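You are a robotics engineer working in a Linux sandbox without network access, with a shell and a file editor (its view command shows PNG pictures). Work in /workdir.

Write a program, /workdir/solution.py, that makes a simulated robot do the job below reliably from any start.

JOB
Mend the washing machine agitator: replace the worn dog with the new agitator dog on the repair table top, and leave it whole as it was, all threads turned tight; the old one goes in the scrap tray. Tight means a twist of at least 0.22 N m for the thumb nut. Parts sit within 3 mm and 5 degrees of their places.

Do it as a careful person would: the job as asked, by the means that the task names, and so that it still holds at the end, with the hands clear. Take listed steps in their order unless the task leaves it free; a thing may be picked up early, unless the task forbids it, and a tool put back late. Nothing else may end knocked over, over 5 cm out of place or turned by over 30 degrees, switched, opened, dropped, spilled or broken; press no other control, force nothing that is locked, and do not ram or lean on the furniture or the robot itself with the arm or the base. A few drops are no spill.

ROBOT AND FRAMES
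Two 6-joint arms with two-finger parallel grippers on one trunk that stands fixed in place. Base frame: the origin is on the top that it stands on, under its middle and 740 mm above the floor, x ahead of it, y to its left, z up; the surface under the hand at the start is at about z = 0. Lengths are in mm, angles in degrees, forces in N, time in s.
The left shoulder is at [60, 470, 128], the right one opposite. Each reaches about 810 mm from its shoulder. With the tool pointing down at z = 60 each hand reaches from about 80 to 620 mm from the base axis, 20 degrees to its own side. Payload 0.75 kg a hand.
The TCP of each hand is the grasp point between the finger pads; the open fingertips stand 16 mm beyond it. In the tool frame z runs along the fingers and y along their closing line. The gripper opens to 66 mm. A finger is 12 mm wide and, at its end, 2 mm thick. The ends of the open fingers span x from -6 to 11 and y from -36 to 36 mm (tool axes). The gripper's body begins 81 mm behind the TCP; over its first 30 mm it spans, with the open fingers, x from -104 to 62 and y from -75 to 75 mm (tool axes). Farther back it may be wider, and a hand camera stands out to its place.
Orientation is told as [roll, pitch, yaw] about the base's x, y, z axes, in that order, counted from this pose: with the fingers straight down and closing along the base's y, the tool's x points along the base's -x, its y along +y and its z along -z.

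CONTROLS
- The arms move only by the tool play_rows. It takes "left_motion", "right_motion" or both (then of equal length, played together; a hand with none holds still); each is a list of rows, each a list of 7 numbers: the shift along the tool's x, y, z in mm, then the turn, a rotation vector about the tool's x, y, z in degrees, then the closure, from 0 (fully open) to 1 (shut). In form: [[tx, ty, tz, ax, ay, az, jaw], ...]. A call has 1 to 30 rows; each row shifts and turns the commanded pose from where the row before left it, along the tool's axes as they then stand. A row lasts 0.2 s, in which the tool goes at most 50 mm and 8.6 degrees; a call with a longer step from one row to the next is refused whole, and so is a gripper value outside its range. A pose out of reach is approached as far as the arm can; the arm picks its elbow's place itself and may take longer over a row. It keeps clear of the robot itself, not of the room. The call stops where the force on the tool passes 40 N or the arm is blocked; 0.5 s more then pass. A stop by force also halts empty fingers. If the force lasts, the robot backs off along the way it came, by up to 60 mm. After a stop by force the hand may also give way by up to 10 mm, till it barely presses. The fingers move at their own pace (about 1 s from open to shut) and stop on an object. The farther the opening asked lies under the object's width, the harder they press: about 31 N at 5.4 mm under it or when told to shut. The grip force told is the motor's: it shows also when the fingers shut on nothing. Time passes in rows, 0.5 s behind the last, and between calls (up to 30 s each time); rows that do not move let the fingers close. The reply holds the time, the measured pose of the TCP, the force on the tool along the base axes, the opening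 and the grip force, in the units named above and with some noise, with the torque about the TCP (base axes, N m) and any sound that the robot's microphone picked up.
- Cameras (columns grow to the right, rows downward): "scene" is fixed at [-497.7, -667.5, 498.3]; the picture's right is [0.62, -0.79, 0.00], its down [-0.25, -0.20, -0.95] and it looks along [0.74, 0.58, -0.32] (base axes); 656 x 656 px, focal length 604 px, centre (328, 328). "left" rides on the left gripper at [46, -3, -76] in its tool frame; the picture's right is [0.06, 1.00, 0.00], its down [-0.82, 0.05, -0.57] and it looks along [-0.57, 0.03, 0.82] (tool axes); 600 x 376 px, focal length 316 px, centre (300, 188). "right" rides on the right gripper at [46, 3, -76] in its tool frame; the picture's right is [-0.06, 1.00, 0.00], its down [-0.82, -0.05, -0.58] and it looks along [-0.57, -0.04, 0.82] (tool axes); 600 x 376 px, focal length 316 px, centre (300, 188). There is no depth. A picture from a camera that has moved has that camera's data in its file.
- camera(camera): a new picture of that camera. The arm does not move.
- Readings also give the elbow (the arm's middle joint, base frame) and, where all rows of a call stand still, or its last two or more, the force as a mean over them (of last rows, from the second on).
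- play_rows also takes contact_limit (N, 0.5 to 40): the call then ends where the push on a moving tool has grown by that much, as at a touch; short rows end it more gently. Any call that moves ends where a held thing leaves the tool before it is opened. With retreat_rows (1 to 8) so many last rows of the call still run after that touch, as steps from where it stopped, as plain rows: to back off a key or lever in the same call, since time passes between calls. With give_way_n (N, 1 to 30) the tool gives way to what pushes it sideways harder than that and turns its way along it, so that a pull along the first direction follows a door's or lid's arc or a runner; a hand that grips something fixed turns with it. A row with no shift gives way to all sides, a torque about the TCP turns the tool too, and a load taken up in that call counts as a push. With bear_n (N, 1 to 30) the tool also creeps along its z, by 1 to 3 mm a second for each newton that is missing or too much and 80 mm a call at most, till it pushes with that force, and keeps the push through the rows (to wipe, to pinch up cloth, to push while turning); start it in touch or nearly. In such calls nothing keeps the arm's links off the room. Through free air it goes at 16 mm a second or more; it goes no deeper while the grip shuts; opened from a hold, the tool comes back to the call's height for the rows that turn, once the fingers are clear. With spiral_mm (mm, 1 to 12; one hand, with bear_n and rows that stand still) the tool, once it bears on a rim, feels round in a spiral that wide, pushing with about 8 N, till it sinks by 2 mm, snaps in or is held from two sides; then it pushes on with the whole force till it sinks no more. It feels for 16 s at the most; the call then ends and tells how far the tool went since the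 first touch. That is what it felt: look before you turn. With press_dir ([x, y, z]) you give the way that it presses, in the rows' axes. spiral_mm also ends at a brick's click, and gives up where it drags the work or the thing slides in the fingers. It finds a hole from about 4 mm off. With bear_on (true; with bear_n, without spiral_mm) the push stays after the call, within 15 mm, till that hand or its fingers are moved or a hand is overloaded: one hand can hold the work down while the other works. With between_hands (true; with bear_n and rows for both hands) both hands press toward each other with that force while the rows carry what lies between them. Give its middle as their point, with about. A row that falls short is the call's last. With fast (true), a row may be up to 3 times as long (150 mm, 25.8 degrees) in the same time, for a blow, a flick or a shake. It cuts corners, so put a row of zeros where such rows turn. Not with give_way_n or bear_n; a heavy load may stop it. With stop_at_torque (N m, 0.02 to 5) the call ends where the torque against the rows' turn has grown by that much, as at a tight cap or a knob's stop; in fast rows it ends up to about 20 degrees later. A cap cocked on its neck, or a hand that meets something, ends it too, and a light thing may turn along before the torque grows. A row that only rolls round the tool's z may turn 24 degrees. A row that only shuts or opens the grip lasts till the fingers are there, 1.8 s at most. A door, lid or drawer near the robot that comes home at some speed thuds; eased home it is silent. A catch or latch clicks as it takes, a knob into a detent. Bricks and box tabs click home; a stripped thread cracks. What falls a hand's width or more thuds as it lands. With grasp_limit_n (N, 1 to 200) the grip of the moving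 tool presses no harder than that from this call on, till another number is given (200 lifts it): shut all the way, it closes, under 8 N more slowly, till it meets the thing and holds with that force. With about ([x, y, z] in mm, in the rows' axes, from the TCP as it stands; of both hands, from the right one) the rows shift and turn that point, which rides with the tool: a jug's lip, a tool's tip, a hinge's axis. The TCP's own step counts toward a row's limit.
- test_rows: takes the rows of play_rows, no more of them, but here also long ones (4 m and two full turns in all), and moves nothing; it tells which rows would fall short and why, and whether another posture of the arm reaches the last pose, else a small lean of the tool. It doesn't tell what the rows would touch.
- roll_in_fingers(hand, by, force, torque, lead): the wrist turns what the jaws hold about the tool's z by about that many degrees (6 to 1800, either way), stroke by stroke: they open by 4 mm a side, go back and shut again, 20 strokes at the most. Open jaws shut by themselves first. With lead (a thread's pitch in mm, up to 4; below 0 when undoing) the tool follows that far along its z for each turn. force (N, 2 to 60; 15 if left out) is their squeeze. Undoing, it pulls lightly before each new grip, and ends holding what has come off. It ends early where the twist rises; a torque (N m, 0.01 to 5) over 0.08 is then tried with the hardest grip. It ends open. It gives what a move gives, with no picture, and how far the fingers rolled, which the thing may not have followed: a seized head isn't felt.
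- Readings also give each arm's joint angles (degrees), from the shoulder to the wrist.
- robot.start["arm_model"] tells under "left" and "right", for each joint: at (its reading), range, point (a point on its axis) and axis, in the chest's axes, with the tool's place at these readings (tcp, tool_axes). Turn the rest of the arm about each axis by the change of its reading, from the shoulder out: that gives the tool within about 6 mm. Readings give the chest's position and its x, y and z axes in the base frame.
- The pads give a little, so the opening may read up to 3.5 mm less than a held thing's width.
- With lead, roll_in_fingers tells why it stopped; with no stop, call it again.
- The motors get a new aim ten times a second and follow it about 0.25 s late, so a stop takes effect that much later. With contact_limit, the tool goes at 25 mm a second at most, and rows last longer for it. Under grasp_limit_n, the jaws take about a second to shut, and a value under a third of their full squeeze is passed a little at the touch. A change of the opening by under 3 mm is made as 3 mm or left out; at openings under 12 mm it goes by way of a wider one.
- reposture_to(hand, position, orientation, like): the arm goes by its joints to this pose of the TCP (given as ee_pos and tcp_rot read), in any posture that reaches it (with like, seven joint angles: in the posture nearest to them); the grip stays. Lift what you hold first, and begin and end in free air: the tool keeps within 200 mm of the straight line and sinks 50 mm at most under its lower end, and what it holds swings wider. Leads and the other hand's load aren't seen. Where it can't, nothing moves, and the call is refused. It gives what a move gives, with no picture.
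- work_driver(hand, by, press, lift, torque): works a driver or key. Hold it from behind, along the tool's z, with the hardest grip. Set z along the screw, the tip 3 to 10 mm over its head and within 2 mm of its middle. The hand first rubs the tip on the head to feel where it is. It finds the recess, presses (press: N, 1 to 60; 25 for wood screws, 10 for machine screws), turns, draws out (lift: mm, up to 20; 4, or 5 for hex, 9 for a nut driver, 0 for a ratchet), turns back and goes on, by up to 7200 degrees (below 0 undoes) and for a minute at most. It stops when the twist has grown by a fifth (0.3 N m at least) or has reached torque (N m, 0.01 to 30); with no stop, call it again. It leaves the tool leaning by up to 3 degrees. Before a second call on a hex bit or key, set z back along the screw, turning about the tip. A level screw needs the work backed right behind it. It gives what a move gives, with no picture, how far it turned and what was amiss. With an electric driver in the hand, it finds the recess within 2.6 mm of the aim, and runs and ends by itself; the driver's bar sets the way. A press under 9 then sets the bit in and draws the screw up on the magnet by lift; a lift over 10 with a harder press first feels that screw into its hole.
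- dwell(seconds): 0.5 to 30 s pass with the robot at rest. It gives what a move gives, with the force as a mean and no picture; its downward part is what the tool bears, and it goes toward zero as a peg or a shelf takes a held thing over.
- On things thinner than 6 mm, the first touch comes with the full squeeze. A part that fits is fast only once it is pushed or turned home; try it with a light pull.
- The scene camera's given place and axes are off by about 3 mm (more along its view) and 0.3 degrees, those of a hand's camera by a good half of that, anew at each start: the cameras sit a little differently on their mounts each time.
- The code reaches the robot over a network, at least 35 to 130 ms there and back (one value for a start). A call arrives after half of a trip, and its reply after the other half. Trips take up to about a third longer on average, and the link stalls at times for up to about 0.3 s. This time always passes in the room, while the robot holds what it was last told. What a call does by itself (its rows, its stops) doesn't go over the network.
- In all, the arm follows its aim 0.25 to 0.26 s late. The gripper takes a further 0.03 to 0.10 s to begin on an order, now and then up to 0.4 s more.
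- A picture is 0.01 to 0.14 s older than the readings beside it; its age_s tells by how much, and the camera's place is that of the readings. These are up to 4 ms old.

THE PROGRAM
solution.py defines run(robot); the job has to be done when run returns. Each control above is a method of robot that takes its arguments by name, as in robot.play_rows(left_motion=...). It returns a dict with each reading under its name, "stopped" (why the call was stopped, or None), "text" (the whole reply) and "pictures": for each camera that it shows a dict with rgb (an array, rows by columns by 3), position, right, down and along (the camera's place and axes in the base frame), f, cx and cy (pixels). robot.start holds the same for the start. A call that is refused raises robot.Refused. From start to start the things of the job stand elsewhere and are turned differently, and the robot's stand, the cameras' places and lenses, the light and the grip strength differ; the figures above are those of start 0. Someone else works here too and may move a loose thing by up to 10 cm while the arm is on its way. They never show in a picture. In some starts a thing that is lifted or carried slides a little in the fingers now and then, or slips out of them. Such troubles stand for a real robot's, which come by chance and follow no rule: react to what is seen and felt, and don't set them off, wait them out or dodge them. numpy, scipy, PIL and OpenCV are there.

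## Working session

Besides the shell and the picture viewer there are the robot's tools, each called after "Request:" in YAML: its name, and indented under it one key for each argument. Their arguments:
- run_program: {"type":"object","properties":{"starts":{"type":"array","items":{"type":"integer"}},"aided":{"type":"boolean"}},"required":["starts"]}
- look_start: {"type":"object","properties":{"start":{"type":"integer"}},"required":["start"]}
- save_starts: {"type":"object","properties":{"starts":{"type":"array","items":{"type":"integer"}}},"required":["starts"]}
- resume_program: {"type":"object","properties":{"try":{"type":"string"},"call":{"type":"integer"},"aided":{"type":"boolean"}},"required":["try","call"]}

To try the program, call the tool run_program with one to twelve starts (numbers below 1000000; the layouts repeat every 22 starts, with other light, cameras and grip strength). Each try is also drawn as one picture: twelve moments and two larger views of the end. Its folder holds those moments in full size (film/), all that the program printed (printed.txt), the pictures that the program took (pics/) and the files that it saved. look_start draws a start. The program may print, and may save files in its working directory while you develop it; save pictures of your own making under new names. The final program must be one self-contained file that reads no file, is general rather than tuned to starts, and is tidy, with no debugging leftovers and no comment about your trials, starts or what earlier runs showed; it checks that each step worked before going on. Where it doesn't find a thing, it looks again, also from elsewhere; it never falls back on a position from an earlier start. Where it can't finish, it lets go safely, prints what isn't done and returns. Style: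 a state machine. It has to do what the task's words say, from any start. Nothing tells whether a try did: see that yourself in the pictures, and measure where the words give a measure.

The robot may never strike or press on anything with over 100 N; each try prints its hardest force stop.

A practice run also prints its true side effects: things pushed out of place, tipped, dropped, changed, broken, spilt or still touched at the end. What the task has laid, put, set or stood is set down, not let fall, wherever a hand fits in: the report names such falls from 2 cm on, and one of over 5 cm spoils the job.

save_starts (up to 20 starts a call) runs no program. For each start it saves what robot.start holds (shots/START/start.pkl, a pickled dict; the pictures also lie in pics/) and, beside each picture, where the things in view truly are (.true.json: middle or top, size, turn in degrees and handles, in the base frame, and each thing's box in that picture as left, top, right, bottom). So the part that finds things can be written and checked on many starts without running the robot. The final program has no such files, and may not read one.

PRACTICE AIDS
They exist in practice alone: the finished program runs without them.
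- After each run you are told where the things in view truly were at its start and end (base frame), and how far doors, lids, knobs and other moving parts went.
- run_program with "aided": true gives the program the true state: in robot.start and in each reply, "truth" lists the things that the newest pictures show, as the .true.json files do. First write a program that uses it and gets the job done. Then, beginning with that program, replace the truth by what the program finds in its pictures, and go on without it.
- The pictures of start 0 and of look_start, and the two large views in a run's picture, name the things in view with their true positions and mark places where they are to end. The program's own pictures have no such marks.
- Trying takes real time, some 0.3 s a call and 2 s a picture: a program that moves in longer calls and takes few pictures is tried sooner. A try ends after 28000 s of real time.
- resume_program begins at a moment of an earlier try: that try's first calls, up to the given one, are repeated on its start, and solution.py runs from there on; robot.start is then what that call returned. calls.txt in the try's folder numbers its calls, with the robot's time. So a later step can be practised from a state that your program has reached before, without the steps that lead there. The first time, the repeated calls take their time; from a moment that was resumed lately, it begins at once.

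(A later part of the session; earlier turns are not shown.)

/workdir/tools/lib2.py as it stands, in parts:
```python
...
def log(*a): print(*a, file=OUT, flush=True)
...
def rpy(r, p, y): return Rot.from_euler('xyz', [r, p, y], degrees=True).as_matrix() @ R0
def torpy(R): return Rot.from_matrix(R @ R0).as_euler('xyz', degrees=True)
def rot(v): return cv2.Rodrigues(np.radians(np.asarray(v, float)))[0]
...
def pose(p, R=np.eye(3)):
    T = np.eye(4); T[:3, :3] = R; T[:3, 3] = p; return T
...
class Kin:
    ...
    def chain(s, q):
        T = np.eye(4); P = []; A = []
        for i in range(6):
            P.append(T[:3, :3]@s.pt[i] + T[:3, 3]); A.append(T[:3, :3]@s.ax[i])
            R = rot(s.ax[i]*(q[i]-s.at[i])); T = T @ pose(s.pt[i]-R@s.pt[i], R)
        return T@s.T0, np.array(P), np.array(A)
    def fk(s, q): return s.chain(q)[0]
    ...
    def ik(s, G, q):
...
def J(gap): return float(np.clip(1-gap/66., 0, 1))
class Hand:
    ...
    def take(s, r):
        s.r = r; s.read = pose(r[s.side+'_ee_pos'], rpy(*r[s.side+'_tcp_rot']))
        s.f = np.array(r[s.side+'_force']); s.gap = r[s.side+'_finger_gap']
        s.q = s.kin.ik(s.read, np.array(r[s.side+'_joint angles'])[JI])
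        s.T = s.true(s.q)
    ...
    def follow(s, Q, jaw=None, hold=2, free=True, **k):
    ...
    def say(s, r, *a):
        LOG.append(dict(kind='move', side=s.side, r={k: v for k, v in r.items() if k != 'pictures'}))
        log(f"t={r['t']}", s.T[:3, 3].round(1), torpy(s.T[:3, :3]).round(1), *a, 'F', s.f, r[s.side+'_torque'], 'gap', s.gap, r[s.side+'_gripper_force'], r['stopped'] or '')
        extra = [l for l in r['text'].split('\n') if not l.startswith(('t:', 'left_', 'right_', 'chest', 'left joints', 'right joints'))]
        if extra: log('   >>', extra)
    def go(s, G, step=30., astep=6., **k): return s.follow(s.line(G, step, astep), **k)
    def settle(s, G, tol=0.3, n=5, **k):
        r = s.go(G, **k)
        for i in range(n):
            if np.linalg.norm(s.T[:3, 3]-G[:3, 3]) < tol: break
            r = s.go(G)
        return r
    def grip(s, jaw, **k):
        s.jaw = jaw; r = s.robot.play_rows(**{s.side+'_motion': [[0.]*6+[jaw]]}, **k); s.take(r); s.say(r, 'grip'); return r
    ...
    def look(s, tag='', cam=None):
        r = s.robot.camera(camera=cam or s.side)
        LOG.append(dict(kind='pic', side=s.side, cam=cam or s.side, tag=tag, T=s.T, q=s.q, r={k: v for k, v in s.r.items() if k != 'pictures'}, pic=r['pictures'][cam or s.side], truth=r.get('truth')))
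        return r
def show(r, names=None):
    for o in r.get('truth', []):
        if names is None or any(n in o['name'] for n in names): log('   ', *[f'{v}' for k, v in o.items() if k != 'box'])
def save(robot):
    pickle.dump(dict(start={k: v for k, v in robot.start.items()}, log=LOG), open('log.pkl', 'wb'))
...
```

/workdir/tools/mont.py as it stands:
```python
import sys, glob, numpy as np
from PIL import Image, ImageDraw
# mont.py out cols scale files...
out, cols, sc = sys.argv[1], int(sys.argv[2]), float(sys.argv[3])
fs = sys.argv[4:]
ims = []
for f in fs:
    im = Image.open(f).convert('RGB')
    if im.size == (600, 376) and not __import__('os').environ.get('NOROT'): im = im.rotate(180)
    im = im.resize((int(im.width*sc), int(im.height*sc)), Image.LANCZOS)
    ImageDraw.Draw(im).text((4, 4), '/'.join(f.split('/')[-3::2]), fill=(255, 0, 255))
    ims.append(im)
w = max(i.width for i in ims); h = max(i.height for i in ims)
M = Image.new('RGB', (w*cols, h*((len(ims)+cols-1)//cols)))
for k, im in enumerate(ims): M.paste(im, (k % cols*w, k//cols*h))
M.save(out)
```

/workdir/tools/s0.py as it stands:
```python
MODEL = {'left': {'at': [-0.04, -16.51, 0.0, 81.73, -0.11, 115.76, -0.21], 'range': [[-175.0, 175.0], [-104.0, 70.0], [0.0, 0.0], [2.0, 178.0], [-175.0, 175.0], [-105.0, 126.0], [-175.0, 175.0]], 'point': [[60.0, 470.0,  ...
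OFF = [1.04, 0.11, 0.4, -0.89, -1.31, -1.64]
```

```bash
cd /workdir && cat runs/011_start0/out.txt; cat runs/011_start0/calls.txt | tail -14; ls runs/011_start0/pics; python tools/mont.py tmp/m.png 2 1 runs/011_start0/pics/*right.png
```

```text
t=60.9 [200.4 -98.9 193.2] [-0.1  0.1 60.2] err [ 0.45  0.12 -0.8 ] dq [-0.01  0.17 -0.07 -0.1   0.06 -0.23] dir [-1  1  1 -1 -1  1] F [-1.6 -2.5 -0.5] [0.06, 0.02, 0.07] gap 46.0 0.1 
t=62.1 [199.9 -98.5 193.2] [ 0.1  0.1 60. ] err [-0.06  0.51 -0.81] dq [-0.02  0.18 -0.08  0.1   0.02 -0.06] dir [-1 -1  1  1 -1  1] F [1.7 2.8 1. ] [-0.05, 0.01, 0.07] gap 46.0 0.1 
t=63.3 [199.9 -98.6 193.3] [ 0.1  0.1 60. ] err [-0.05  0.41 -0.71] dq [-0.02  0.16 -0.07  0.1   0.03 -0.06] dir [-1 -1  1 -1 -1  1] F [ 0.3  3.3 -0.8] [0.05, -0.05, 0.03] gap 46.0 0.0 
    agitator base [200.0, -99.0, 105.0] [220.0, 220.0, 210.0] -104.0 0 [0.0, 210.0]
    thumb nut [200.0, -99.0, 185.0] [34.0, 34.0, 18.0] -104.0 0 [176.0, 194.0]
t=126.8 [ 199.9 -100.2  190.9] [   0.7    0.5 -114.8] roll F [ 0.2 -1.2 -1. ] [-0.04, -0.06, 0.0] gap 65.9 0.0 
   >> ['fingers rolled: -114.0', 'strokes: 4']
    agitator base [200.0, -99.0, 105.0] [220.0, 220.0, 210.0] -104.0 0 [0.0, 210.0]
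    auger sleeve [200.0, -99.0, 108.0] [124.0, 124.0, 96.0] -104.0 0 [60.0, 156.0]
    retainer plate [201.0, -99.0, 166.0] [90.0, 90.0, 20.0] -102.0 0 [156.0, 176.0]
    thumb nut [200.0, -99.0, 185.0] [34.0, 34.0, 18.0] 9.0 0 [176.0, 194.0]
t=198.1 [199.1 -96.9 194.1] [   1.4    0.2 -112.8] roll F [-0.9  0.3 -0.9] [0.08, 0.02, 0.0] gap 65.9 0.0 
   >> ['fingers rolled: -162.0', 'strokes: 4']
    agitator base [201.0, -98.0, 105.0] [220.0, 220.0, 210.0] -104.0 0 [0.0, 210.0]
    auger sleeve [201.0, -98.0, 108.0] [124.0, 124.0, 96.0] -104.0 0 [60.0, 156.0]
    retainer plate [201.0, -99.0, 166.0] [90.0, 90.0, 20.0] -102.0 0 [156.0, 176.0]
    thumb nut [201.0, -98.0, 186.0] [34.0, 34.0, 18.0] 169.0 0 [177.0, 195.0]
t=271.7 [197.4 -95.9 191.2] [ -0.2   0.7 133.5] roll F [-1.8 -3.5 -2.1] [0.07, 0.02, 0.03] gap 65.9 0.1 
   >> ['fingers rolled: -360.0', 'strokes: 4']
    agitator base [201.0, -98.0, 105.0] [220.0, 220.0, 210.0] -104.0 0 [0.0, 210.0]
    auger sleeve [201.0, -98.0, 108.0] [124.0, 124.0, 96.0] -104.0 0 [60.0, 156.0]
    retainer plate [202.0, -98.0, 166.0] [90.0, 90.0, 20.0] -102.0 0 [156.0, 176.0]
    thumb nut [201.0, -98.0, 187.0] [34.0, 34.0, 18.0] 169.0 0 [178.0, 196.0]
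t=313.5 [198.5 -95.4 192.1] [ -0.2   1.1 132. ] roll F [ 0.  -1.6 -1.1] [0.09, -0.02, 0.06] gap 65.7 0.0 
   >> ['fingers rolled: -360.0', 'strokes: 4']
    agitator base [201.0, -97.0, 105.0] [220.0, 220.0, 210.0] -103.0 0 [0.0, 210.0]
    auger sleeve [201.0, -97.0, 108.0] [124.0, 124.0, 96.0] -103.0 0 [60.0, 156.0]
    retainer plate [202.0, -97.0, 166.0] [90.0, 90.0, 20.0] -101.0 0 [156.0, 176.0]
    thumb nut [201.0, -97.0, 188.0] [34.0, 34.0, 18.0] 168.0 0 [179.0, 197.0]
46 59.5 s camera
47 59.6 s camera
48 60.9 s play_rows
49 62.1 s play_rows
50 63.3 s play_rows
51 63.4 s camera
52 126.8 s roll_in_fingers
53 126.9 s camera
54 198.1 s roll_in_fingers
55 198.2 s camera
56 271.7 s roll_in_fingers
57 271.8 s camera
58 313.5 s roll_in_fingers
59 313.6 s camera
058_scene.json
058_scene.png
062_right.json
062_right.png
065_right.json
065_right.png
068_right.json
068_right.png
071_right.json
071_right.png
074_right.json
074_right.png
```

View /workdir/tmp/m.png

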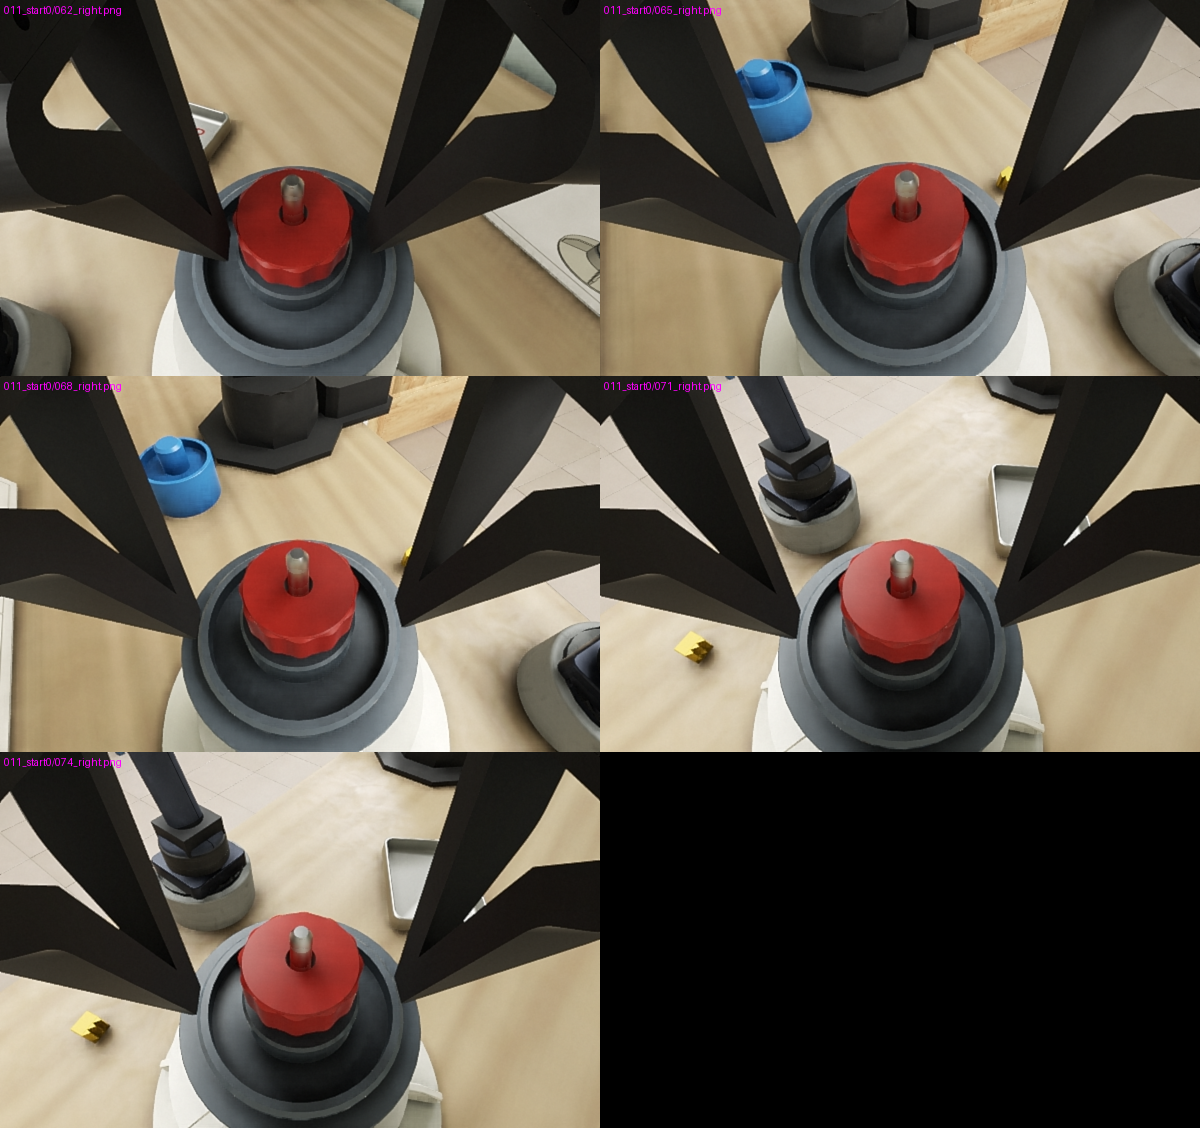

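```bash
cd /workdir && cat > tools/e8.py <<'E'
def run(robot):
    try: main(robot)
    finally: save(robot)
def spin(h, q6, jaw, dz=0., **k):
    n = int(np.ceil(abs(q6-h.cmd[5])/22)); d = (q6-h.cmd[5])/n
    sg = np.sign(h.kin.chain(h.q)[2][5]@h.T[:3, 2])
    r = h.robot.play_rows(**{h.side+'_motion': [[0., 0., -dz/n, 0., 0., float(d*sg), jaw]]*n+[[0.]*6+[jaw]]}, **k)
    c = h.kin.fk(h.cmd)@pose([0, 0, -dz], rot([0, 0, d*n*sg])); g = h.cmd.copy(); g[5] = q6
    h.cmd = h.kin.ik(c, g); h.take(r); h.say(r, 'spin', h.q[5]); return r
def main(robot):
    h = Hand(robot, 'right', MODEL, OFF); A = np.array([201, -97, 0.])
    log(h.q)
    h.go(pose(A+[0, 0, 197], rpy(0, 0, torpy(h.T[:3, :3])[2])))
    h.go(pose(A+[0, 0, 197], rpy(0, 0, torpy(h.T[:3, :3])[2])))
    z = 197
    for i in range(7):
        spin(h, 160., J(46))
        G = pose(A+[0, 0, z], rpy(0, 0, torpy(h.T[:3, :3])[2])); h.go(G)
        h.grip(1.)
        spin(h, -160., 1., 1.1); z += 1.1
        r = h.look(); show(r, ['nut', 'base'])
        h.grip(J(46))
E
cat tools/lib2.py tools/s0.py tools/e8.py > solution.py
```

```text
(no output)
```

Request:
resume_program:
  try: "011_start0"
  call: 59
  aided: true

```text
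start 0: the program ran to its end; ended at 394 s after 44 calls; force stops 0; side effects: none; picture: runs/012_start0/film.png
truly, at the start (base frame, mm): agitator base middle [199.0, -99.0, 105.0], turned -104.0 degrees; thrust ring middle [199.0, -99.0, 57.0], turned -104.0 degrees; agitator dog middle [39.0, -170.0, 11.0], turned 13.0 degrees; auger sleeve middle [199.0, -99.0, 108.0], turned -104.0 degrees; retainer plate middle [199.0, -99.0, 166.0], turned -104.0 degrees; softener cup middle [199.0, -99.0, 198.0], turned -104.0 degrees; scrap top [191.0, 164.0, 4.0], turned -56.0 degrees; leaflet middle [507.0, -301.0, 133.0], turned -91.0 degrees; washer parts box middle [530.0, 420.0, 40.0], turned -78.0 degrees
truly, at the end (base frame, mm): agitator base middle [202.0, -98.0, 105.0], turned -101.0 degrees; thrust ring middle [202.0, -99.0, 58.0], turned -101.0 degrees; agitator dog middle [39.0, -170.0, 11.0], turned 13.0 degrees; auger sleeve middle [202.0, -99.0, 108.0], turned -101.0 degrees; retainer plate middle [203.0, -98.0, 166.0], turned -98.0 degrees; thumb nut middle [203.0, -99.0, 192.0], turned -121.0 degrees; softener cup middle [215.0, -390.0, 37.0], turned -133.0 degrees; scrap top [191.0, 164.0, 4.0], turned -56.0 degrees; scrap tray middle [191.0, 164.0, 11.0], turned -56.0 degrees; leaflet middle [507.0, -301.0, 133.0], turned -91.0 degrees; washer parts box middle [530.0, 420.0, 40.0], turned -78.0 degrees
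```

```bash
cd /workdir && cat runs/012_start0/out.txt
```

```text
[ 69.24   8.06  86.15  -0.2   86.94 -60.09]
t=314.8 [201.1 -97.4 193.7] [  0.3   0.4 132. ] err [ 0.16 -0.36 -3.31] dq [ 0.06  0.28  0.27 -0.19 -0.12  0.09] dir [-1 -1 -1  1  1 -1] F [-0.8  0.9 -2.7] [0.02, -0.02, -0.09] gap 65.7 0.1 
t=316.0 [200.6 -97.4 197. ] [  0.3  -0.3 132. ] err [-0.42 -0.36 -0.02] dq [-0.17 -0.04  0.05  0.41  0.07 -0.19] dir [-1 -1 -1  1  1 -1] F [ 0.1  1.5 -2.2] [-0.08, -0.01, -0.09] gap 65.7 0.1 
t=319.0 [201.6 -96.4 199.5] [ -0.3   0.4 -88.7] spin 159.2754494516373 F [ 0.2 -1.1 -2.4] [0.05, 0.0, 0.08] gap 45.8 0.0 
t=320.2 [201.1 -95.7 198.2] [  0.2   0.4 -88.9] err [0.09 1.29 1.23] dq [ 0.08 -0.1  -0.1  -0.05 -0.28  0.26] dir [ 1  1  1 -1 -1  1] F [0.4 1.  1.5] [-0.08, 0.08, 0.08] gap 65.7 0.2 
t=321.6 [199.6 -95.8 197.4] [  0.1   0.  -88.8] grip F [-0.4  1.5  4.8] [-0.05, 0.18, 0.01] gap 31.9 30.9 
t=325.4 [199.5 -95.6 198.1] [   0.1    0.1 -129.1] spin -159.702575145484 F [0.  0.3 2.5] [0.22, 0.19, -0.11] gap 31.9 31.0 
    agitator base [201.0, -97.0, 105.0] [220.0, 220.0, 210.0] -103.0 0 [0.0, 210.0]
    thumb nut [201.0, -97.0, 189.0] [34.0, 34.0, 18.0] 127.0 0 [180.0, 198.0]
t=326.6 [199.7 -95.3 198. ] [   0.1    0.2 -128.8] grip F [1.6 2.3 0.7] [-0.07, 0.02, -0.09] gap 46.0 0.0 
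t=330.4 [199.4 -96.8 197.5] [  0.   -0.3 -88. ] spin 159.1485964177649 F [-1.3 -3.  -2.5] [0.03, -0.07, 0.08] gap 46.0 0.1 
t=331.6 [201.  -97.8 197.6] [  0.   -0.3 -87.7] err [ 0.03 -0.83 -0.5 ] dq [ 0.02  0.04  0.05 -0.13  0.18 -0.28] dir [-1 -1  1  1 -1 -1] F [1.2 4.9 0.7] [-0.06, 0.01, -0.07] gap 46.0 0.1 
t=332.6 [200.2 -97.3 197.6] [ -0.2  -0.2 -87.6] grip F [1.4 5.5 1. ] [-0.08, 0.01, -0.04] gap 32.7 31.3 
t=336.4 [ 199.  -100.1  198.8] [   0.2   -0.9 -129.4] spin -159.63660104521622 F [-3. -2. -4.] [-0.11, -0.25, -0.1] gap 32.7 30.9 
    agitator base [202.0, -100.0, 105.0] [220.0, 220.0, 210.0] -102.0 0 [0.0, 210.0]
    thumb nut [202.0, -100.0, 190.0] [34.0, 34.0, 18.0] 86.0 0 [181.0, 199.0]
t=337.9 [ 198.9 -100.5  198.9] [   0.3   -1.  -129.3] grip F [-0.5 -2.2 -0.5] [0.08, -0.02, 0.02] gap 45.6 0.1 
t=341.7 [201.1 -99.5 198.8] [ -0.1  -0.5 -88.8] spin 159.56339694252335 F [1.5 3.4 0.7] [-0.1, -0.01, 0.07] gap 45.6 0.1 
t=342.9 [202.4 -95.9 202.5] [  0.2   0.4 -88.9] err [1.41 1.13 3.33] dq [-0.11 -0.06 -0.56 -0.05  0.14 -0.01] dir [ 1  1 -1  1 -1  1] F [ 0.3 -1.1  0. ] [-0.08, 0.01, 0.1] gap 45.6 0.1 
t=344.1 [199.8 -95.3 202.4] [  0.1   0.3 -88.8] grip F [-2.5 -6.3 -0.1] [0.11, 0.03, 0.01] gap 32.1 30.8 
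t=347.9 [202.1 -94.5 203.3] [  -0.4    0.7 -129.7] spin -159.5439328914922 F [ 0.8 -2.9 -4.6] [0.23, 0.19, -0.08] gap 32.1 31.2 
    agitator base [202.0, -98.0, 105.0] [220.0, 220.0, 210.0] -101.0 0 [0.0, 210.0]
    thumb nut [202.0, -98.0, 191.0] [34.0, 34.0, 18.0] 43.0 0 [182.0, 200.0]
t=349.4 [202.  -94.9 203.4] [  -0.3    0.6 -129.7] grip F [-1.4 -2.  -2.1] [0.07, 0.01, 0.03] gap 46.2 0.0 
t=353.3 [201.9 -95.5 203.4] [  0.    0.4 -88.6] spin 159.35152081062003 F [-0.1 -2.6 -1. ] [0.03, -0.01, 0.07] gap 46.2 0.0 
t=354.5 [200.8 -98.3 198.8] [ -0.2  -0.4 -88.7] err [-0.16 -1.33 -1.52] dq [-0.07  0.05  0.23  0.04  0.14  0.03] dir [ 1  1  1 -1 -1  1] F [1.9 2.2 2.4] [-0.02, 0.06, 0.07] gap 46.2 0.0 
t=355.5 [200.1 -98.4 197.8] [ -0.2  -0.4 -88.8] grip F [1.1 3.6 5.3] [-0.02, 0.15, 0.13] gap 31.9 31.2 
t=359.3 [199.1 -98.6 198.7] [   0.3   -0.6 -129.3] spin -159.57053241804272 F [ 0.5 -0.6  1.6] [-0.06, 0.01, -0.04] gap 31.9 30.9 
    agitator base [201.0, -99.0, 105.0] [220.0, 220.0, 210.0] -101.0 0 [0.0, 210.0]
    thumb nut [201.0, -99.0, 192.0] [34.0, 34.0, 18.0] 3.0 1 [183.0, 202.0]
t=360.4 [199.1 -98.6 198.7] [   0.4   -0.6 -129.3] grip F [-1.  -2.5 -1.3] [0.11, 0.05, -0.06] gap 46.0 0.0 
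t=364.2 [199.1 -98.1 198.6] [ -0.   -0.6 -88.5] spin 159.67942962203736 F [ 1.  -0.2  0.3] [0.07, 0.04, 0.05] gap 46.0 0.1 
t=365.4 [200.4 -96.6 202.9] [ -0.1   0.  -88.5] err [-0.58  0.41  1.5 ] dq [ 0.05  0.02 -0.32  0.09  0.3   0.06] dir [-1 -1 -1  1 -1 -1] F [-1.2 -0.5 -2. ] [-0.02, -0.01, -0.07] gap 46.0 0.0 
t=366.6 [200.5 -95.7 202.9] [ -0.1   0.3 -88.5] grip F [-0.8  2.2  0.6] [-0.1, 0.04, -0.06] gap 32.7 30.9 
t=370.4 [202.9 -95.3 204.5] [  -0.4    0.6 -129.8] spin -159.5988619186549 F [0.9 2.4 0.7] [-0.03, -0.01, -0.09] gap 32.5 31.5 
    agitator base [203.0, -98.0, 105.0] [220.0, 220.0, 210.0] -101.0 0 [0.0, 210.0]
    thumb nut [203.0, -98.0, 194.0] [34.0, 34.0, 18.0] -40.0 1 [184.0, 203.0]
t=371.6 [203.4 -96.4 204.7] [  -0.1    0.4 -129.7] grip F [ 0.3  0.5 -1.4] [0.01, -0.08, -0.1] gap 45.4 0.0 
t=375.4 [203.  -96.8 205.3] [  0.1   0.3 -88.8] spin 159.40968719087388 F [-0.2  1.3 -1.7] [0.06, -0.09, 0.07] gap 45.4 0.0 
t=376.6 [201.3 -97.1 201. ] [  0.    0.1 -88.8] err [ 0.33 -0.1  -1.49] dq [-0.06 -0.06  0.37  0.03 -0.43 -0.08] dir [ 1  1  1  1 -1  1] F [1.8 2.1 1.4] [-0.09, -0.02, 0.07] gap 45.4 0.2 
t=377.8 [201.2 -97.8 201. ] [ -0.1  -0.1 -88.8] grip F [ 0.8 -0.7  1.1] [0.14, -0.03, 0.03] gap 32.1 30.9 
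t=381.6 [199.7 -98.3 201. ] [   0.1   -0.4 -129.5] spin -159.49455760581333 F [-0.8 -2.8  0.5] [0.01, -0.1, -0.08] gap 32.1 30.8 
    agitator base [202.0, -99.0, 105.0] [220.0, 220.0, 210.0] -101.0 0 [0.0, 210.0]
    thumb nut [202.0, -98.0, 192.0] [34.0, 34.0, 18.0] -81.0 0 [183.0, 201.0]
t=382.7 [199.7 -98.3 201.1] [   0.2   -0.4 -129.5] grip F [-0.8 -2.5 -1.2] [0.07, 0.08, -0.08] gap 46.2 0.1 
t=386.5 [199.6 -97.7 201.1] [ -0.1  -0.3 -88.6] spin 159.6278106345881 F [-0.2  0.2  0.9] [-0.02, 0.03, 0.07] gap 46.2 0.0 
t=387.7 [200.5 -96.3 204. ] [  0.    0.  -88.6] err [-0.48  0.72  0.4 ] dq [ 0.1   0.08 -0.18 -0.    0.07  0.1 ] dir [-1  1 -1  1  1 -1] F [-2.6 -4.4 -1.9] [0.04, -0.04, -0.04] gap 46.2 0.0 
t=388.7 [200.4 -97.1 205.4] [ -0.1  -0.2 -88.6] grip F [-2.2 -5.  -0.7] [0.07, 0.03, -0.05] gap 32.3 31.3 
t=392.5 [201.6 -96.8 207.3] [   0.    -0.1 -129.7] spin -159.4534586723718 F [-1.5 -3.3 -1.7] [-0.09, -0.01, -0.07] gap 32.3 31.1 
    agitator base [202.0, -98.0, 105.0] [220.0, 220.0, 210.0] -101.0 0 [0.0, 210.0]
    thumb nut [203.0, -98.0, 194.0] [34.0, 34.0, 18.0] -123.0 0 [185.0, 203.0]
t=394.0 [201.3 -97.8 207.3] [   0.1   -0.3 -129.6] grip F [-1.5 -3.5 -1.9] [0.08, 0.04, 0.02] gap 46.4 0.0 
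```

```bash
cd /workdir && tail -2 runs/012_start0/calls.txt; cat > tools/e9.py <<'E'
def run(robot):
    try: main(robot)
    finally: save(robot)
def spinq(h, q6, jaw):
    q = h.q.copy(); n = int(np.ceil(abs(q6-q[5])/8)); Q = [np.r_[q[:5], q[5]+(q6-q[5])*k/n] for k in range(1, n+1)]
    return h.follow(Q, jaw=jaw)
def main(robot):
    h = Hand(robot, 'right', MODEL, OFF); A = np.array([202, -98.5, 0.]); R = rpy(0, 0, 60)
    at = lambda z, A=A, R=R: pose(A+[0, 0, z], R)
    spinq(h, 11., J(46))
    h.go(at(200)); h.grip(1.); h.go(at(260), step=8); r = h.look(); show(r, ['nut', 'base'])
    P = np.array([300, -260, 0.]); RP = rpy(0, 0, 40)
    h.go(at(260, P, RP)); h.go(at(35, P, RP)); r = h.look(); show(r, ['nut'])
    h.go(at(15, P, RP), step=3); h.grip(J(46)); h.go(at(70, P, RP)); r = h.look(); show(r, ['nut'])
    h.go(at(270, P, RP)); h.go(at(270)); r = h.look(); h.go(at(225)); r = h.look(); show(r, ['ret', 'base'])
    h.go(at(180), step=8, jaw=J(50)); h.settle(at(180), n=1); r = h.look()
    h.grip(1.); h.go(at(260), step=8); r = h.look(); show(r, ['ret', 'base', 'dog', 'carr'])
    P = np.array([370, -400, 0.]); RP = rpy(0, 0, 20); P = np.array([320, -480, 0.]);
    h.go(at(260, P, RP)); h.go(at(40, P, RP)); r = h.look(); show(r, ['ret'])
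    h.go(at(22, P, RP), step=3); h.grip(J(50)); h.go(at(80, P, RP)); r = h.look(); show(r, ['ret'])
    h.go(at(270, P, RP)); h.go(at(270), jaw=0.); r = h.look(); show(r)
    h.go(at(230)); r = h.look(); 
    h.go(pose(A+[0, 0, 250], rpy(0, 25, 60))); h.look()
E
cat tools/lib2.py tools/s0.py tools/e9.py > solution.py
```

```text
102 392.6 s camera
103 394.0 s play_rows
```

Request:
resume_program:
  try: "012_start0"
  call: 103
  aided: true

```text
start 0: the program crashed; ended at 451 s after 36 calls; force stops 0; side effects: none; picture: runs/013_start0/film.png
truly, at the start (base frame, mm): agitator base middle [199.0, -99.0, 105.0], turned -104.0 degrees; thrust ring middle [199.0, -99.0, 57.0], turned -104.0 degrees; agitator dog middle [39.0, -170.0, 11.0], turned 13.0 degrees; auger sleeve middle [199.0, -99.0, 108.0], turned -104.0 degrees; retainer plate middle [199.0, -99.0, 166.0], turned -104.0 degrees; softener cup middle [199.0, -99.0, 198.0], turned -104.0 degrees; scrap top [191.0, 164.0, 4.0], turned -56.0 degrees; leaflet middle [507.0, -301.0, 133.0], turned -91.0 degrees; washer parts box middle [530.0, 420.0, 40.0], turned -78.0 degrees
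truly, at the end (base frame, mm): agitator base middle [203.0, -99.0, 105.0], turned -101.0 degrees; thrust ring middle [202.0, -99.0, 58.0], turned -101.0 degrees; dog carrier middle [202.0, -99.0, 113.0], turned -101.0 degrees; agitator dog middle [207.0, -71.0, 123.0], turned 79.0 degrees; agitator dog middle [39.0, -170.0, 11.0], turned 13.0 degrees; auger sleeve middle [202.0, -99.0, 108.0], turned -101.0 degrees; retainer plate middle [319.0, -483.0, 10.0], turned -140.0 degrees; thumb nut middle [301.0, -262.0, 9.0], turned -140.0 degrees; softener cup middle [215.0, -390.0, 37.0], turned -133.0 degrees; scrap top [191.0, 164.0, 4.0], turned -56.0 degrees; scrap tray middle [191.0, 164.0, 11.0], turned -56.0 degrees; leaflet middle [507.0, -301.0, 133.0], turned -91.0 degrees; washer parts box middle [530.0, 420.0, 40.0], turned -78.0 degrees
Traceback (most recent call last):
  File "solution.py", line 127, in run
    try: main(robot)
         ~~~~^^^^^^^
  File "solution.py", line 148, in main
    h.go(pose(A+[0, 0, 250], rpy(0, 25, 60))); h.look()
    ~~~~^^^^^^^^^^^^^^^^^^^^^^^^^^^^^^^^^^^^^
  File "solution.py", line 101, in go
    def go(s, G, step=30., astep=6., **k): return s.follow(s.line(G, step, astep), **k)
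                                                           ~~~~~~^^^^^^^^^^^^^^^^
  File "solution.py", line 75, in line
    assert q is not None and -61 < q[0] < 75.5 and (q > s.kin.rng[:, 0]+1).all() and (q < s.kin.rng[:, 1]-1).all(), ('reach', q)
           ^^^^^^^^^^^^^^^^^^^^^^^^^^^^^^^^^^^^^^^^^^^^^^^^^^^^^^^^^^^^^^^^^^^^^^^^^^^^^^^^^^^^^^^^^^^^^^^^^^^^^^^
AssertionError: ('reach', array([ 66.45,  26.51,  51.17,   4.82, 127.84,  10.74]))
```

```bash
cd /workdir && cat runs/013_start0/out.txt; python tools/mont.py tmp/m.png 3 0.9 runs/013_start0/pics/*right.png
```

```text
t=399.5 [202.1 -96.1 207.5] [-0.1 -0.3 60.4] err [0.77 1.71 0.12] dq [ 0.03  0.08 -0.14 -0.09 -0.36 -0.53] dir [0 0 0 0 0 1] F [-0.8 -0.9  0.4] [-0.04, 0.1, 0.05] gap 46.4 0.1 
t=400.7 [202.9 -98.1 196.3] [ 0.1  0.1 60. ] err [ 0.96  0.37 -3.71] dq [-0.16  0.26  0.36  0.1  -0.5  -0.19] dir [-1 -1  1  1 -1  1] F [1.5 6.5 1.8] [-0.09, -0.02, 0.06] gap 46.4 0.0 
t=402.1 [201.2 -98.2 196.3] [ 0.6  0.3 59.9] grip F [0.4 4.9 1.3] [-0.03, 0.04, 0.07] gap 32.9 31.0 
t=404.7 [201.5 -98.4 261.7] [ 0.4 -0.1 59.8] err [-0.46  0.11  1.71] dq [-0.12 -0.06 -0.25  0.37  0.17  0.12] dir [ 1  1 -1 -1  1  1] F [-2.8 -6.6 -4.7] [0.02, 0.0, 0.08] gap 32.9 31.6 
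    agitator base [203.0, -99.0, 105.0] [220.0, 220.0, 210.0] -101.0 0 [0.0, 210.0]
    thumb nut [203.0, -99.0, 258.0] [34.0, 34.0, 18.0] -120.0 0 [248.0, 267.0]
t=407.2 [ 301. -260.  262.] [-0.5 -0.  40.1] err [1.04 0.05 1.99] dq [ 0.22  0.17 -0.56 -0.55  0.36  0.08] dir [-1 -1  1 -1 -1 -1] F [4.2 4.3 2.5] [-0.05, 0.02, -0.08] gap 32.9 31.0 
t=409.8 [ 299.2 -260.1   34.8] [ 0.3 -0.1 40.3] err [-0.75 -0.12 -0.2 ] dq [-0.13 -0.11  0.2   0.42 -0.15 -0.71] dir [-1  1  1  1 -1 -1] F [-0.9  0.   1.4] [-0.07, 0.04, -0.02] gap 32.9 31.2 
    thumb nut [300.0, -262.0, 31.0] [34.0, 34.0, 18.0] -139.0 0 [21.0, 40.0]
t=412.4 [ 300.  -260.1   15.4] [-0.1  0.2 39.6] err [ 0.05 -0.07  0.39] dq [ 0.05  0.02 -0.14 -0.14  0.26  0.57] dir [ 1  1  1 -1 -1  1] F [1.2 0.1 2.1] [-0.02, 0.02, -0.02] gap 32.9 31.0 
t=413.4 [ 299.6 -260.3   15. ] [-0.1  0.3 39.5] grip F [0.8 0.7 1.6] [-0.04, 0.07, 0.03] gap 45.8 0.2 
t=414.8 [ 299.1 -260.7   69.1] [ 0.1 -0.1 40.2] err [-0.91 -0.68 -0.93] dq [-0.03 -0.13  0.37  0.09 -0.3  -0.31] dir [-1 -1 -1  1  1 -1] F [ 0.7  0.6 -3.6] [0.0, -0.08, -0.01] gap 45.8 0.0 
    thumb nut [301.0, -262.0, 9.0] [34.0, 34.0, 18.0] -140.0 0 [0.0, 18.0]
t=417.3 [ 300.4 -260.9  271. ] [-0.   0.  39.4] err [ 0.41 -0.93  0.97] dq [-0.16 -0.01 -0.18 -0.03  0.22  0.49] dir [-1  1 -1 -1  1  1] F [-4.6 -1.9 -2.9] [0.06, -0.02, -0.02] gap 45.8 0.0 
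t=419.7 [200.  -96.7 270.9] [-0.1 -0.1 60.6] err [-1.99  1.81  0.94] dq [ 0.42  0.22 -0.48 -0.12  0.22 -0.2 ] dir [ 1  1 -1 -1  1  1] F [-3.2 -6.5 -3.6] [0.09, -0.02, 0.08] gap 45.8 0.0 
t=421.2 [202.1 -98.5 221.5] [ 0.1  0.2 60. ] err [ 0.15 -0.04 -3.52] dq [-0.08  0.14  0.48  0.12 -0.41 -0.12] dir [-1 -1  1  1 -1  1] F [2.4 6.6 1.9] [-0.06, 0.0, 0.11] gap 45.8 0.0 
    agitator base [203.0, -99.0, 105.0] [220.0, 220.0, 210.0] -101.0 0 [0.0, 210.0]
    retainer plate [203.0, -98.0, 166.0] [90.0, 90.0, 20.0] -98.0 0 [156.0, 176.0]
t=423.6 [202.6 -98.6 182.3] [-0.1 -0.4 59.9] err [ 0.61 -0.14  2.34] dq [ 0.   -0.26 -0.1  -0.18  0.02  0.15] dir [ 1  1  1 -1 -1  1] F [ 0.7 -1.   1.2] [0.05, 0.02, 0.03] gap 49.8 0.1 
t=424.8 [201.4 -98.2 180.7] [ 0.1  0.  60. ] err [-0.61  0.33  0.7 ] dq [ 0.05  0.01 -0.15  0.09  0.16  0.08] dir [ 1  1  1  1 -1 -1] F [ 0.5 -0.4  0.2] [0.05, -0.11, -0.08] gap 49.8 0.1 
t=426.0 [202.  -98.7 180.5] [ 0.1  0.1 60.5] err [ 0.01 -0.17  0.5 ] dq [-0.06  0.04 -0.15  0.1   0.23 -0.53] dir [-1  1  1 -1 -1 -1] F [-0.3  0.4  2.1] [-0.06, -0.01, -0.08] gap 49.8 0.1 
t=427.6 [201.6 -98.3 180. ] [-0.   0.1 60.4] grip F [0.3 3.3 7.4] [-0.04, 0.19, -0.05] gap 38.4 30.5 
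t=430.6 [203.1 -99.5 259.9] [-0.2 -0.1 59.3] err [ 1.07 -0.98 -0.07] dq [-0.09 -0.14  0.19 -0.22 -0.09  0.54] dir [-1  1 -1 -1  1  1] F [-1.9 -5.9 -4. ] [0.03, 0.04, 0.09] gap 38.4 31.6 
    agitator base [203.0, -99.0, 105.0] [220.0, 220.0, 210.0] -101.0 0 [0.0, 210.0]
    agitator dog [39.0, -170.0, 11.0] [16.0, 18.0, 22.0] 13.0 0 [0.0, 22.0]
    retainer plate [205.0, -100.0, 246.0] [90.0, 90.0, 20.0] -100.0 0 [235.0, 256.0]
t=434.6 [ 319.7 -479.   258.4] [ 0.1  0.2 20.4] err [-0.29  0.96 -1.64] dq [ 0.19  0.02  0.29  0.03 -0.14 -0.19] dir [-1  1 -1  1 -1 -1] F [-4.1  0.7 -4.4] [-0.02, -0.08, -0.08] gap 38.4 30.8 
t=437.3 [ 322.4 -479.6   41.7] [-0.  -0.3 19.5] err [2.4  0.35 1.65] dq [ 0.03 -0.02 -0.39  0.12  0.09  0.42] dir [-1  1  1  1 -1  1] F [ 0.3 -0.2  1.5] [0.02, 0.07, 0.04] gap 38.4 30.6 
    retainer plate [320.0, -482.0, 27.0] [90.0, 90.0, 20.0] -140.0 0 [17.0, 38.0]
t=439.8 [ 320.8 -480.9   23.7] [-0.1  0.1 20.4] err [ 0.78 -0.93  1.74] dq [-0.11 -0.13 -0.31 -0.15  0.47 -0.39] dir [-1  1  1 -1 -1 -1] F [-0.5  1.8 10. ] [0.02, 0.1, -0.14] gap 38.4 30.3 
t=441.6 [ 320.8 -480.9   23.7] [-0.1  0.1 20.4] grip F [-1.7 -1.3  0.5] [0.04, 0.03, 0.02] gap 50.4 0.1 
t=443.0 [ 320.2 -480.5   76.2] [ 0.   0.2 19.8] err [ 0.2  -0.55 -3.83] dq [-0.07  0.6   0.25 -0.07 -0.66  0.14] dir [ 1 -1 -1  1  1  1] F [ 0.2 -1.  -4.2] [0.0, -0.01, 0.08] gap 50.4 0.0 
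    retainer plate [319.0, -483.0, 10.0] [90.0, 90.0, 20.0] -140.0 0 [0.0, 20.0]
t=445.6 [ 319.8 -477.   271. ] [ 0.1 -0.2 20.7] err [-0.19  3.    0.98] dq [ 0.55 -0.1  -0.1   0.14  0.09 -0.08] dir [ 1  1 -1  1  1 -1] F [-4.  -0.1 -3.6] [-0.06, -0.05, 0.01] gap 50.4 0.1 
t=449.4 [205.7 -97.7 271.6] [-0.  -0.3 59.5] err [3.67 0.76 1.65] dq [-0.42  0.31 -0.73 -0.06  0.17  0.07] dir [ 1  1 -1 -1  1 -1] F [-0.7 -1.3 -0.3] [-0.1, 0.01, -0.07] gap 65.9 0.1 
    agitator base [203.0, -99.0, 105.0] [220.0, 220.0, 210.0] -101.0 0 [0.0, 210.0]
    thrust ring [202.0, -99.0, 58.0] [96.0, 96.0, 5.0] -101.0 0 [55.0, 60.0]
    dog carrier [202.0, -99.0, 113.0] [77.0, 77.0, 11.0] -101.0 0 [107.0, 118.0]
    agitator dog [39.0, -170.0, 11.0] [16.0, 18.0, 22.0] 13.0 0 [0.0, 22.0]
    auger sleeve [202.0, -99.0, 108.0] [124.0, 124.0, 96.0] -101.0 0 [60.0, 156.0]
    retainer plate [319.0, -483.0, 10.0] [90.0, 90.0, 20.0] -140.0 0 [0.0, 20.0]
    thumb nut [301.0, -262.0, 9.0] [34.0, 34.0, 18.0] -140.0 0 [0.0, 18.0]
    softener cup [215.0, -390.0, 37.0] [84.0, 84.0, 73.0] -133.0 0 [0.0, 73.0]
    scrap [191.0, 164.0, 4.0] [124.0, 94.0] -56.0
    scrap tray [191.0, 164.0, 11.0] [130.0, 100.0, 22.0] -56.0 0 [0.0, 22.0]
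    washer parts box [530.0, 420.0, 40.0] [100.0, 50.0, 80.0] -78.0 0 [0.0, 80.0]
    leaflet [507.0, -301.0, 133.0] [420.0, 193.0, 265.0] -91.0 0 [0.0, 265.0]
t=450.9 [201.3 -98.5 227.2] [-0.1  0.6 60.1] err [-0.64  0.01 -2.84] dq [ 0.09  0.39  0.03 -0.    0.23 -0.03] dir [ 1 -1  1  1 -1 -1] F [2.5 6.6 1.9] [-0.09, 0.0, -0.03] gap 65.9 0.1 
```

View /workdir/tmp/m.png

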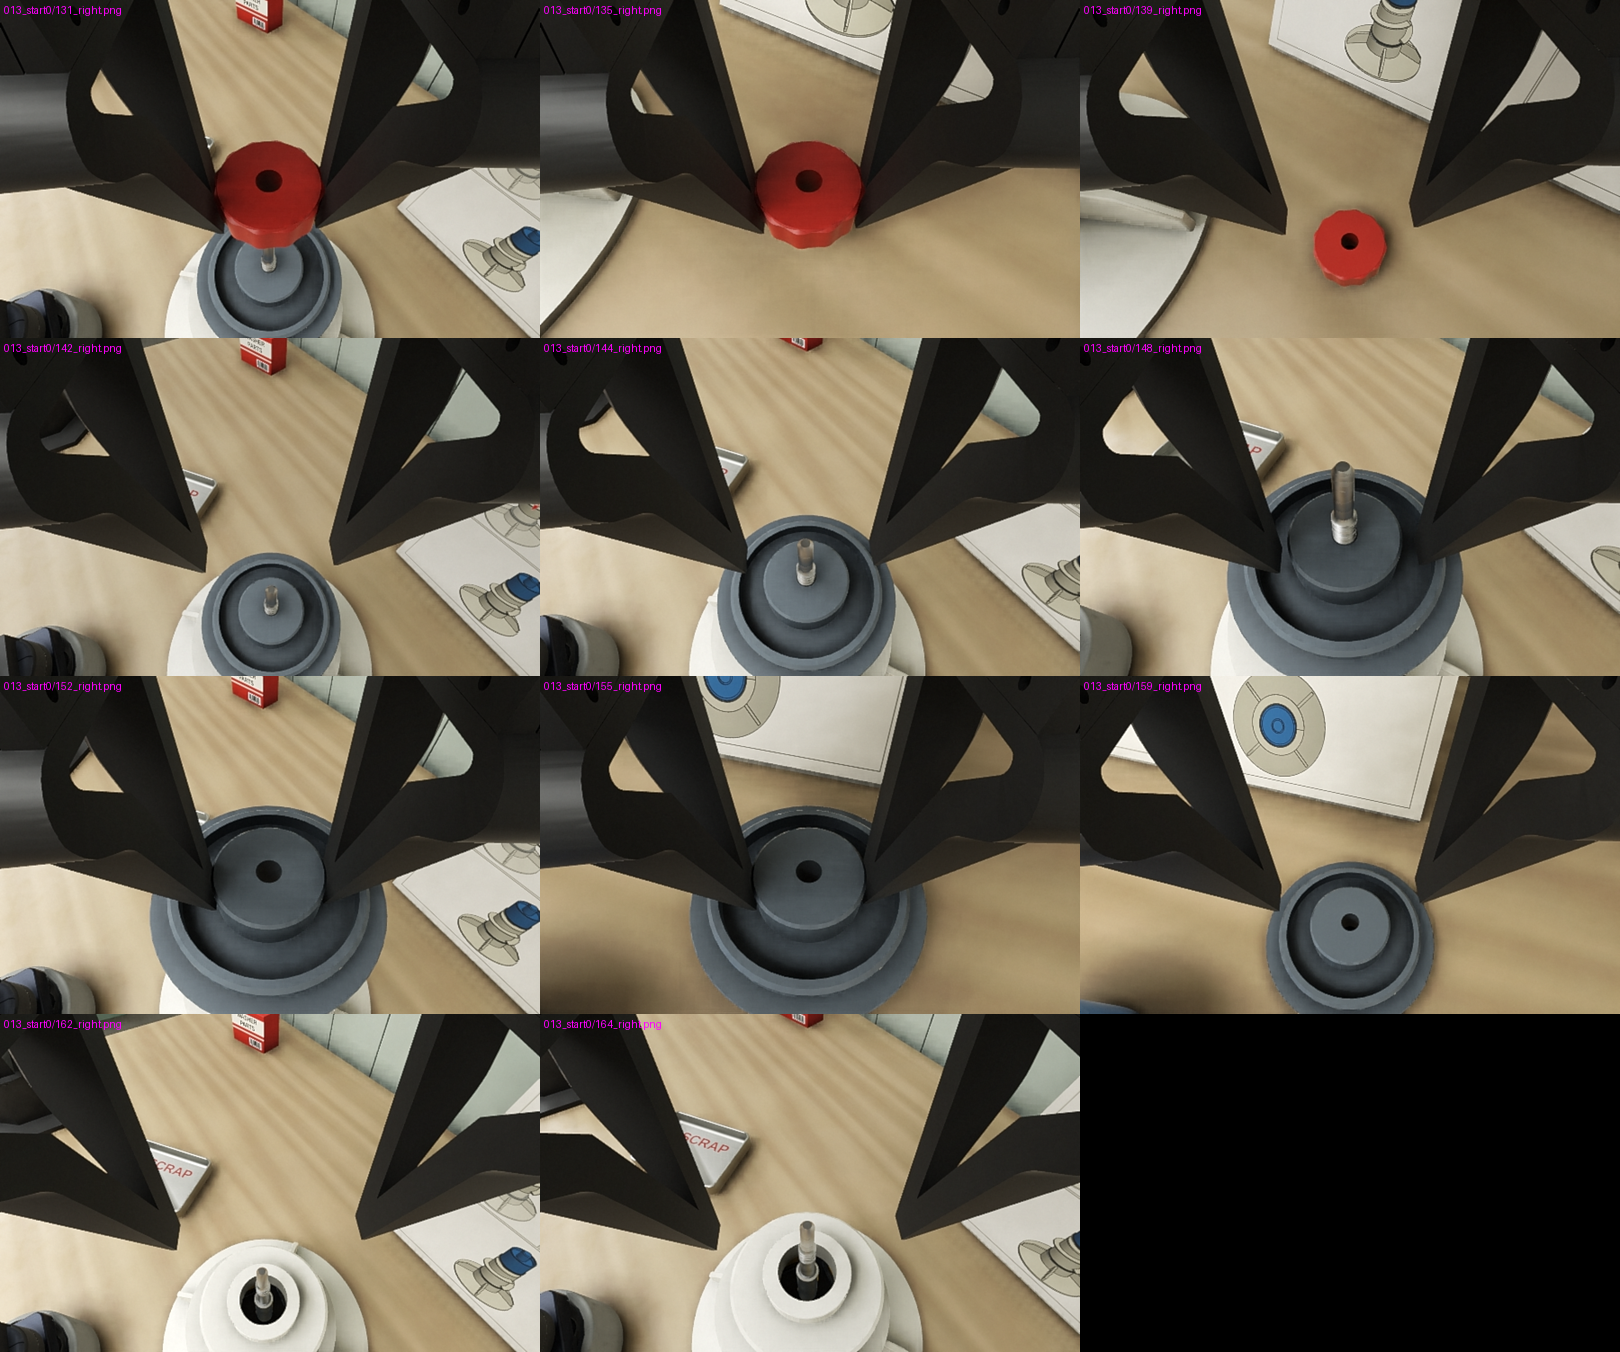

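```bash
cd /workdir && tail -2 runs/013_start0/calls.txt; cat > tools/e10.py <<'E'
def run(robot):
    try: main(robot)
    finally: save(robot)
def main(robot):
    h = Hand(robot, 'right', MODEL, OFF); A = np.array([202, -99, 0.]); R = rpy(0, 0, 60)
    at = lambda z, A=A, R=R: pose(A+[0, 0, z], R)
    h.go(at(190)); h.look()
    h.go(at(160), step=8); h.go(at(160)); h.look()
    h.grip(1.); h.look(); h.go(at(200), step=5); r = h.look(); show(r, ['sleeve', 'base']); h.go(at(325), step=8); r = h.look(); show(r, ['sleeve', 'base', 'dog', 'carr'])
    h.look(cam='scene')
    P = np.array([380, 40, 0.]); RP = rpy(0, 0, 60); P = np.array([345, -140, 0.]); P = np.array([60, -250, 0.]); P = np.array([110, -300, 0.]);
    P = np.array([330, -150., 0])
    P = np.array([150, -280., 0])
    h.go(at(325, P, RP)); h.go(at(115, P, RP)); r = h.look(); show(r, ['sleeve'])
    h.go(at(99, P, RP), step=3); h.grip(0.); h.go(at(160, P, RP)); r = h.look(); show(r, ['sleeve'])
    h.go(at(270, P, RP)); 
    for yaw in [60, 120, 180, 0, -60]:
        Ry = rpy(0, 0, yaw); d = np.array([np.cos(np.radians(yaw)), np.sin(np.radians(yaw)), 0])
        try:
            h.go(at(240, A-25*d, Ry)); r = h.look(); show(r, ['dog', 'carr', 'base'])
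            h.go(at(175, A-35*d, Ry)); r = h.look()
            h.go(at(240, A-25*d, Ry))
        except AssertionError as e: log(e)
E
cat tools/lib2.py tools/s0.py tools/e10.py > solution.py
```

```text
138 450.9 s play_rows
139 451.0 s camera
```

Request:
resume_program:
  try: "013_start0"
  call: 139
  aided: true

```text
start 0: the program ran to its end; ended at 515 s after 46 calls; force stops 0; side effects: none; picture: runs/014_start0/film.png
truly, at the start (base frame, mm): agitator base middle [199.0, -99.0, 105.0], turned -104.0 degrees; thrust ring middle [199.0, -99.0, 57.0], turned -104.0 degrees; agitator dog middle [39.0, -170.0, 11.0], turned 13.0 degrees; auger sleeve middle [199.0, -99.0, 108.0], turned -104.0 degrees; retainer plate middle [199.0, -99.0, 166.0], turned -104.0 degrees; softener cup middle [199.0, -99.0, 198.0], turned -104.0 degrees; scrap top [191.0, 164.0, 4.0], turned -56.0 degrees; leaflet middle [507.0, -301.0, 133.0], turned -91.0 degrees; washer parts box middle [530.0, 420.0, 40.0], turned -78.0 degrees
truly, at the end (base frame, mm): agitator base middle [203.0, -99.0, 105.0], turned -101.0 degrees; thrust ring middle [203.0, -99.0, 58.0], turned -101.0 degrees; dog carrier middle [203.0, -99.0, 113.0], turned -101.0 degrees; agitator dog middle [197.0, -126.0, 123.0], turned -101.0 degrees; agitator dog middle [230.0, -104.0, 123.0], turned -11.0 degrees; agitator dog middle [207.0, -71.0, 123.0], turned 79.0 degrees; agitator dog middle [39.0, -170.0, 11.0], turned 13.0 degrees; auger sleeve middle [149.0, -278.0, 48.0], turned -101.0 degrees; retainer plate middle [319.0, -483.0, 10.0], turned -140.0 degrees; thumb nut middle [301.0, -262.0, 9.0], turned -140.0 degrees; softener cup middle [215.0, -390.0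, 37.0], turned -133.0 degrees; worn dog middle [175.0, -94.0, 123.0], turned 169.0 degrees; scrap top [191.0, 164.0, 4.0], turned -56.0 degrees; scrap tray middle [191.0, 164.0, 11.0], turned -56.0 degrees; washer parts box middle [530.0, 420.0, 40.0], turned -78.0 degrees; leaflet middle [507.0, -301.0, 133.0], turned -91.0 degrees
```

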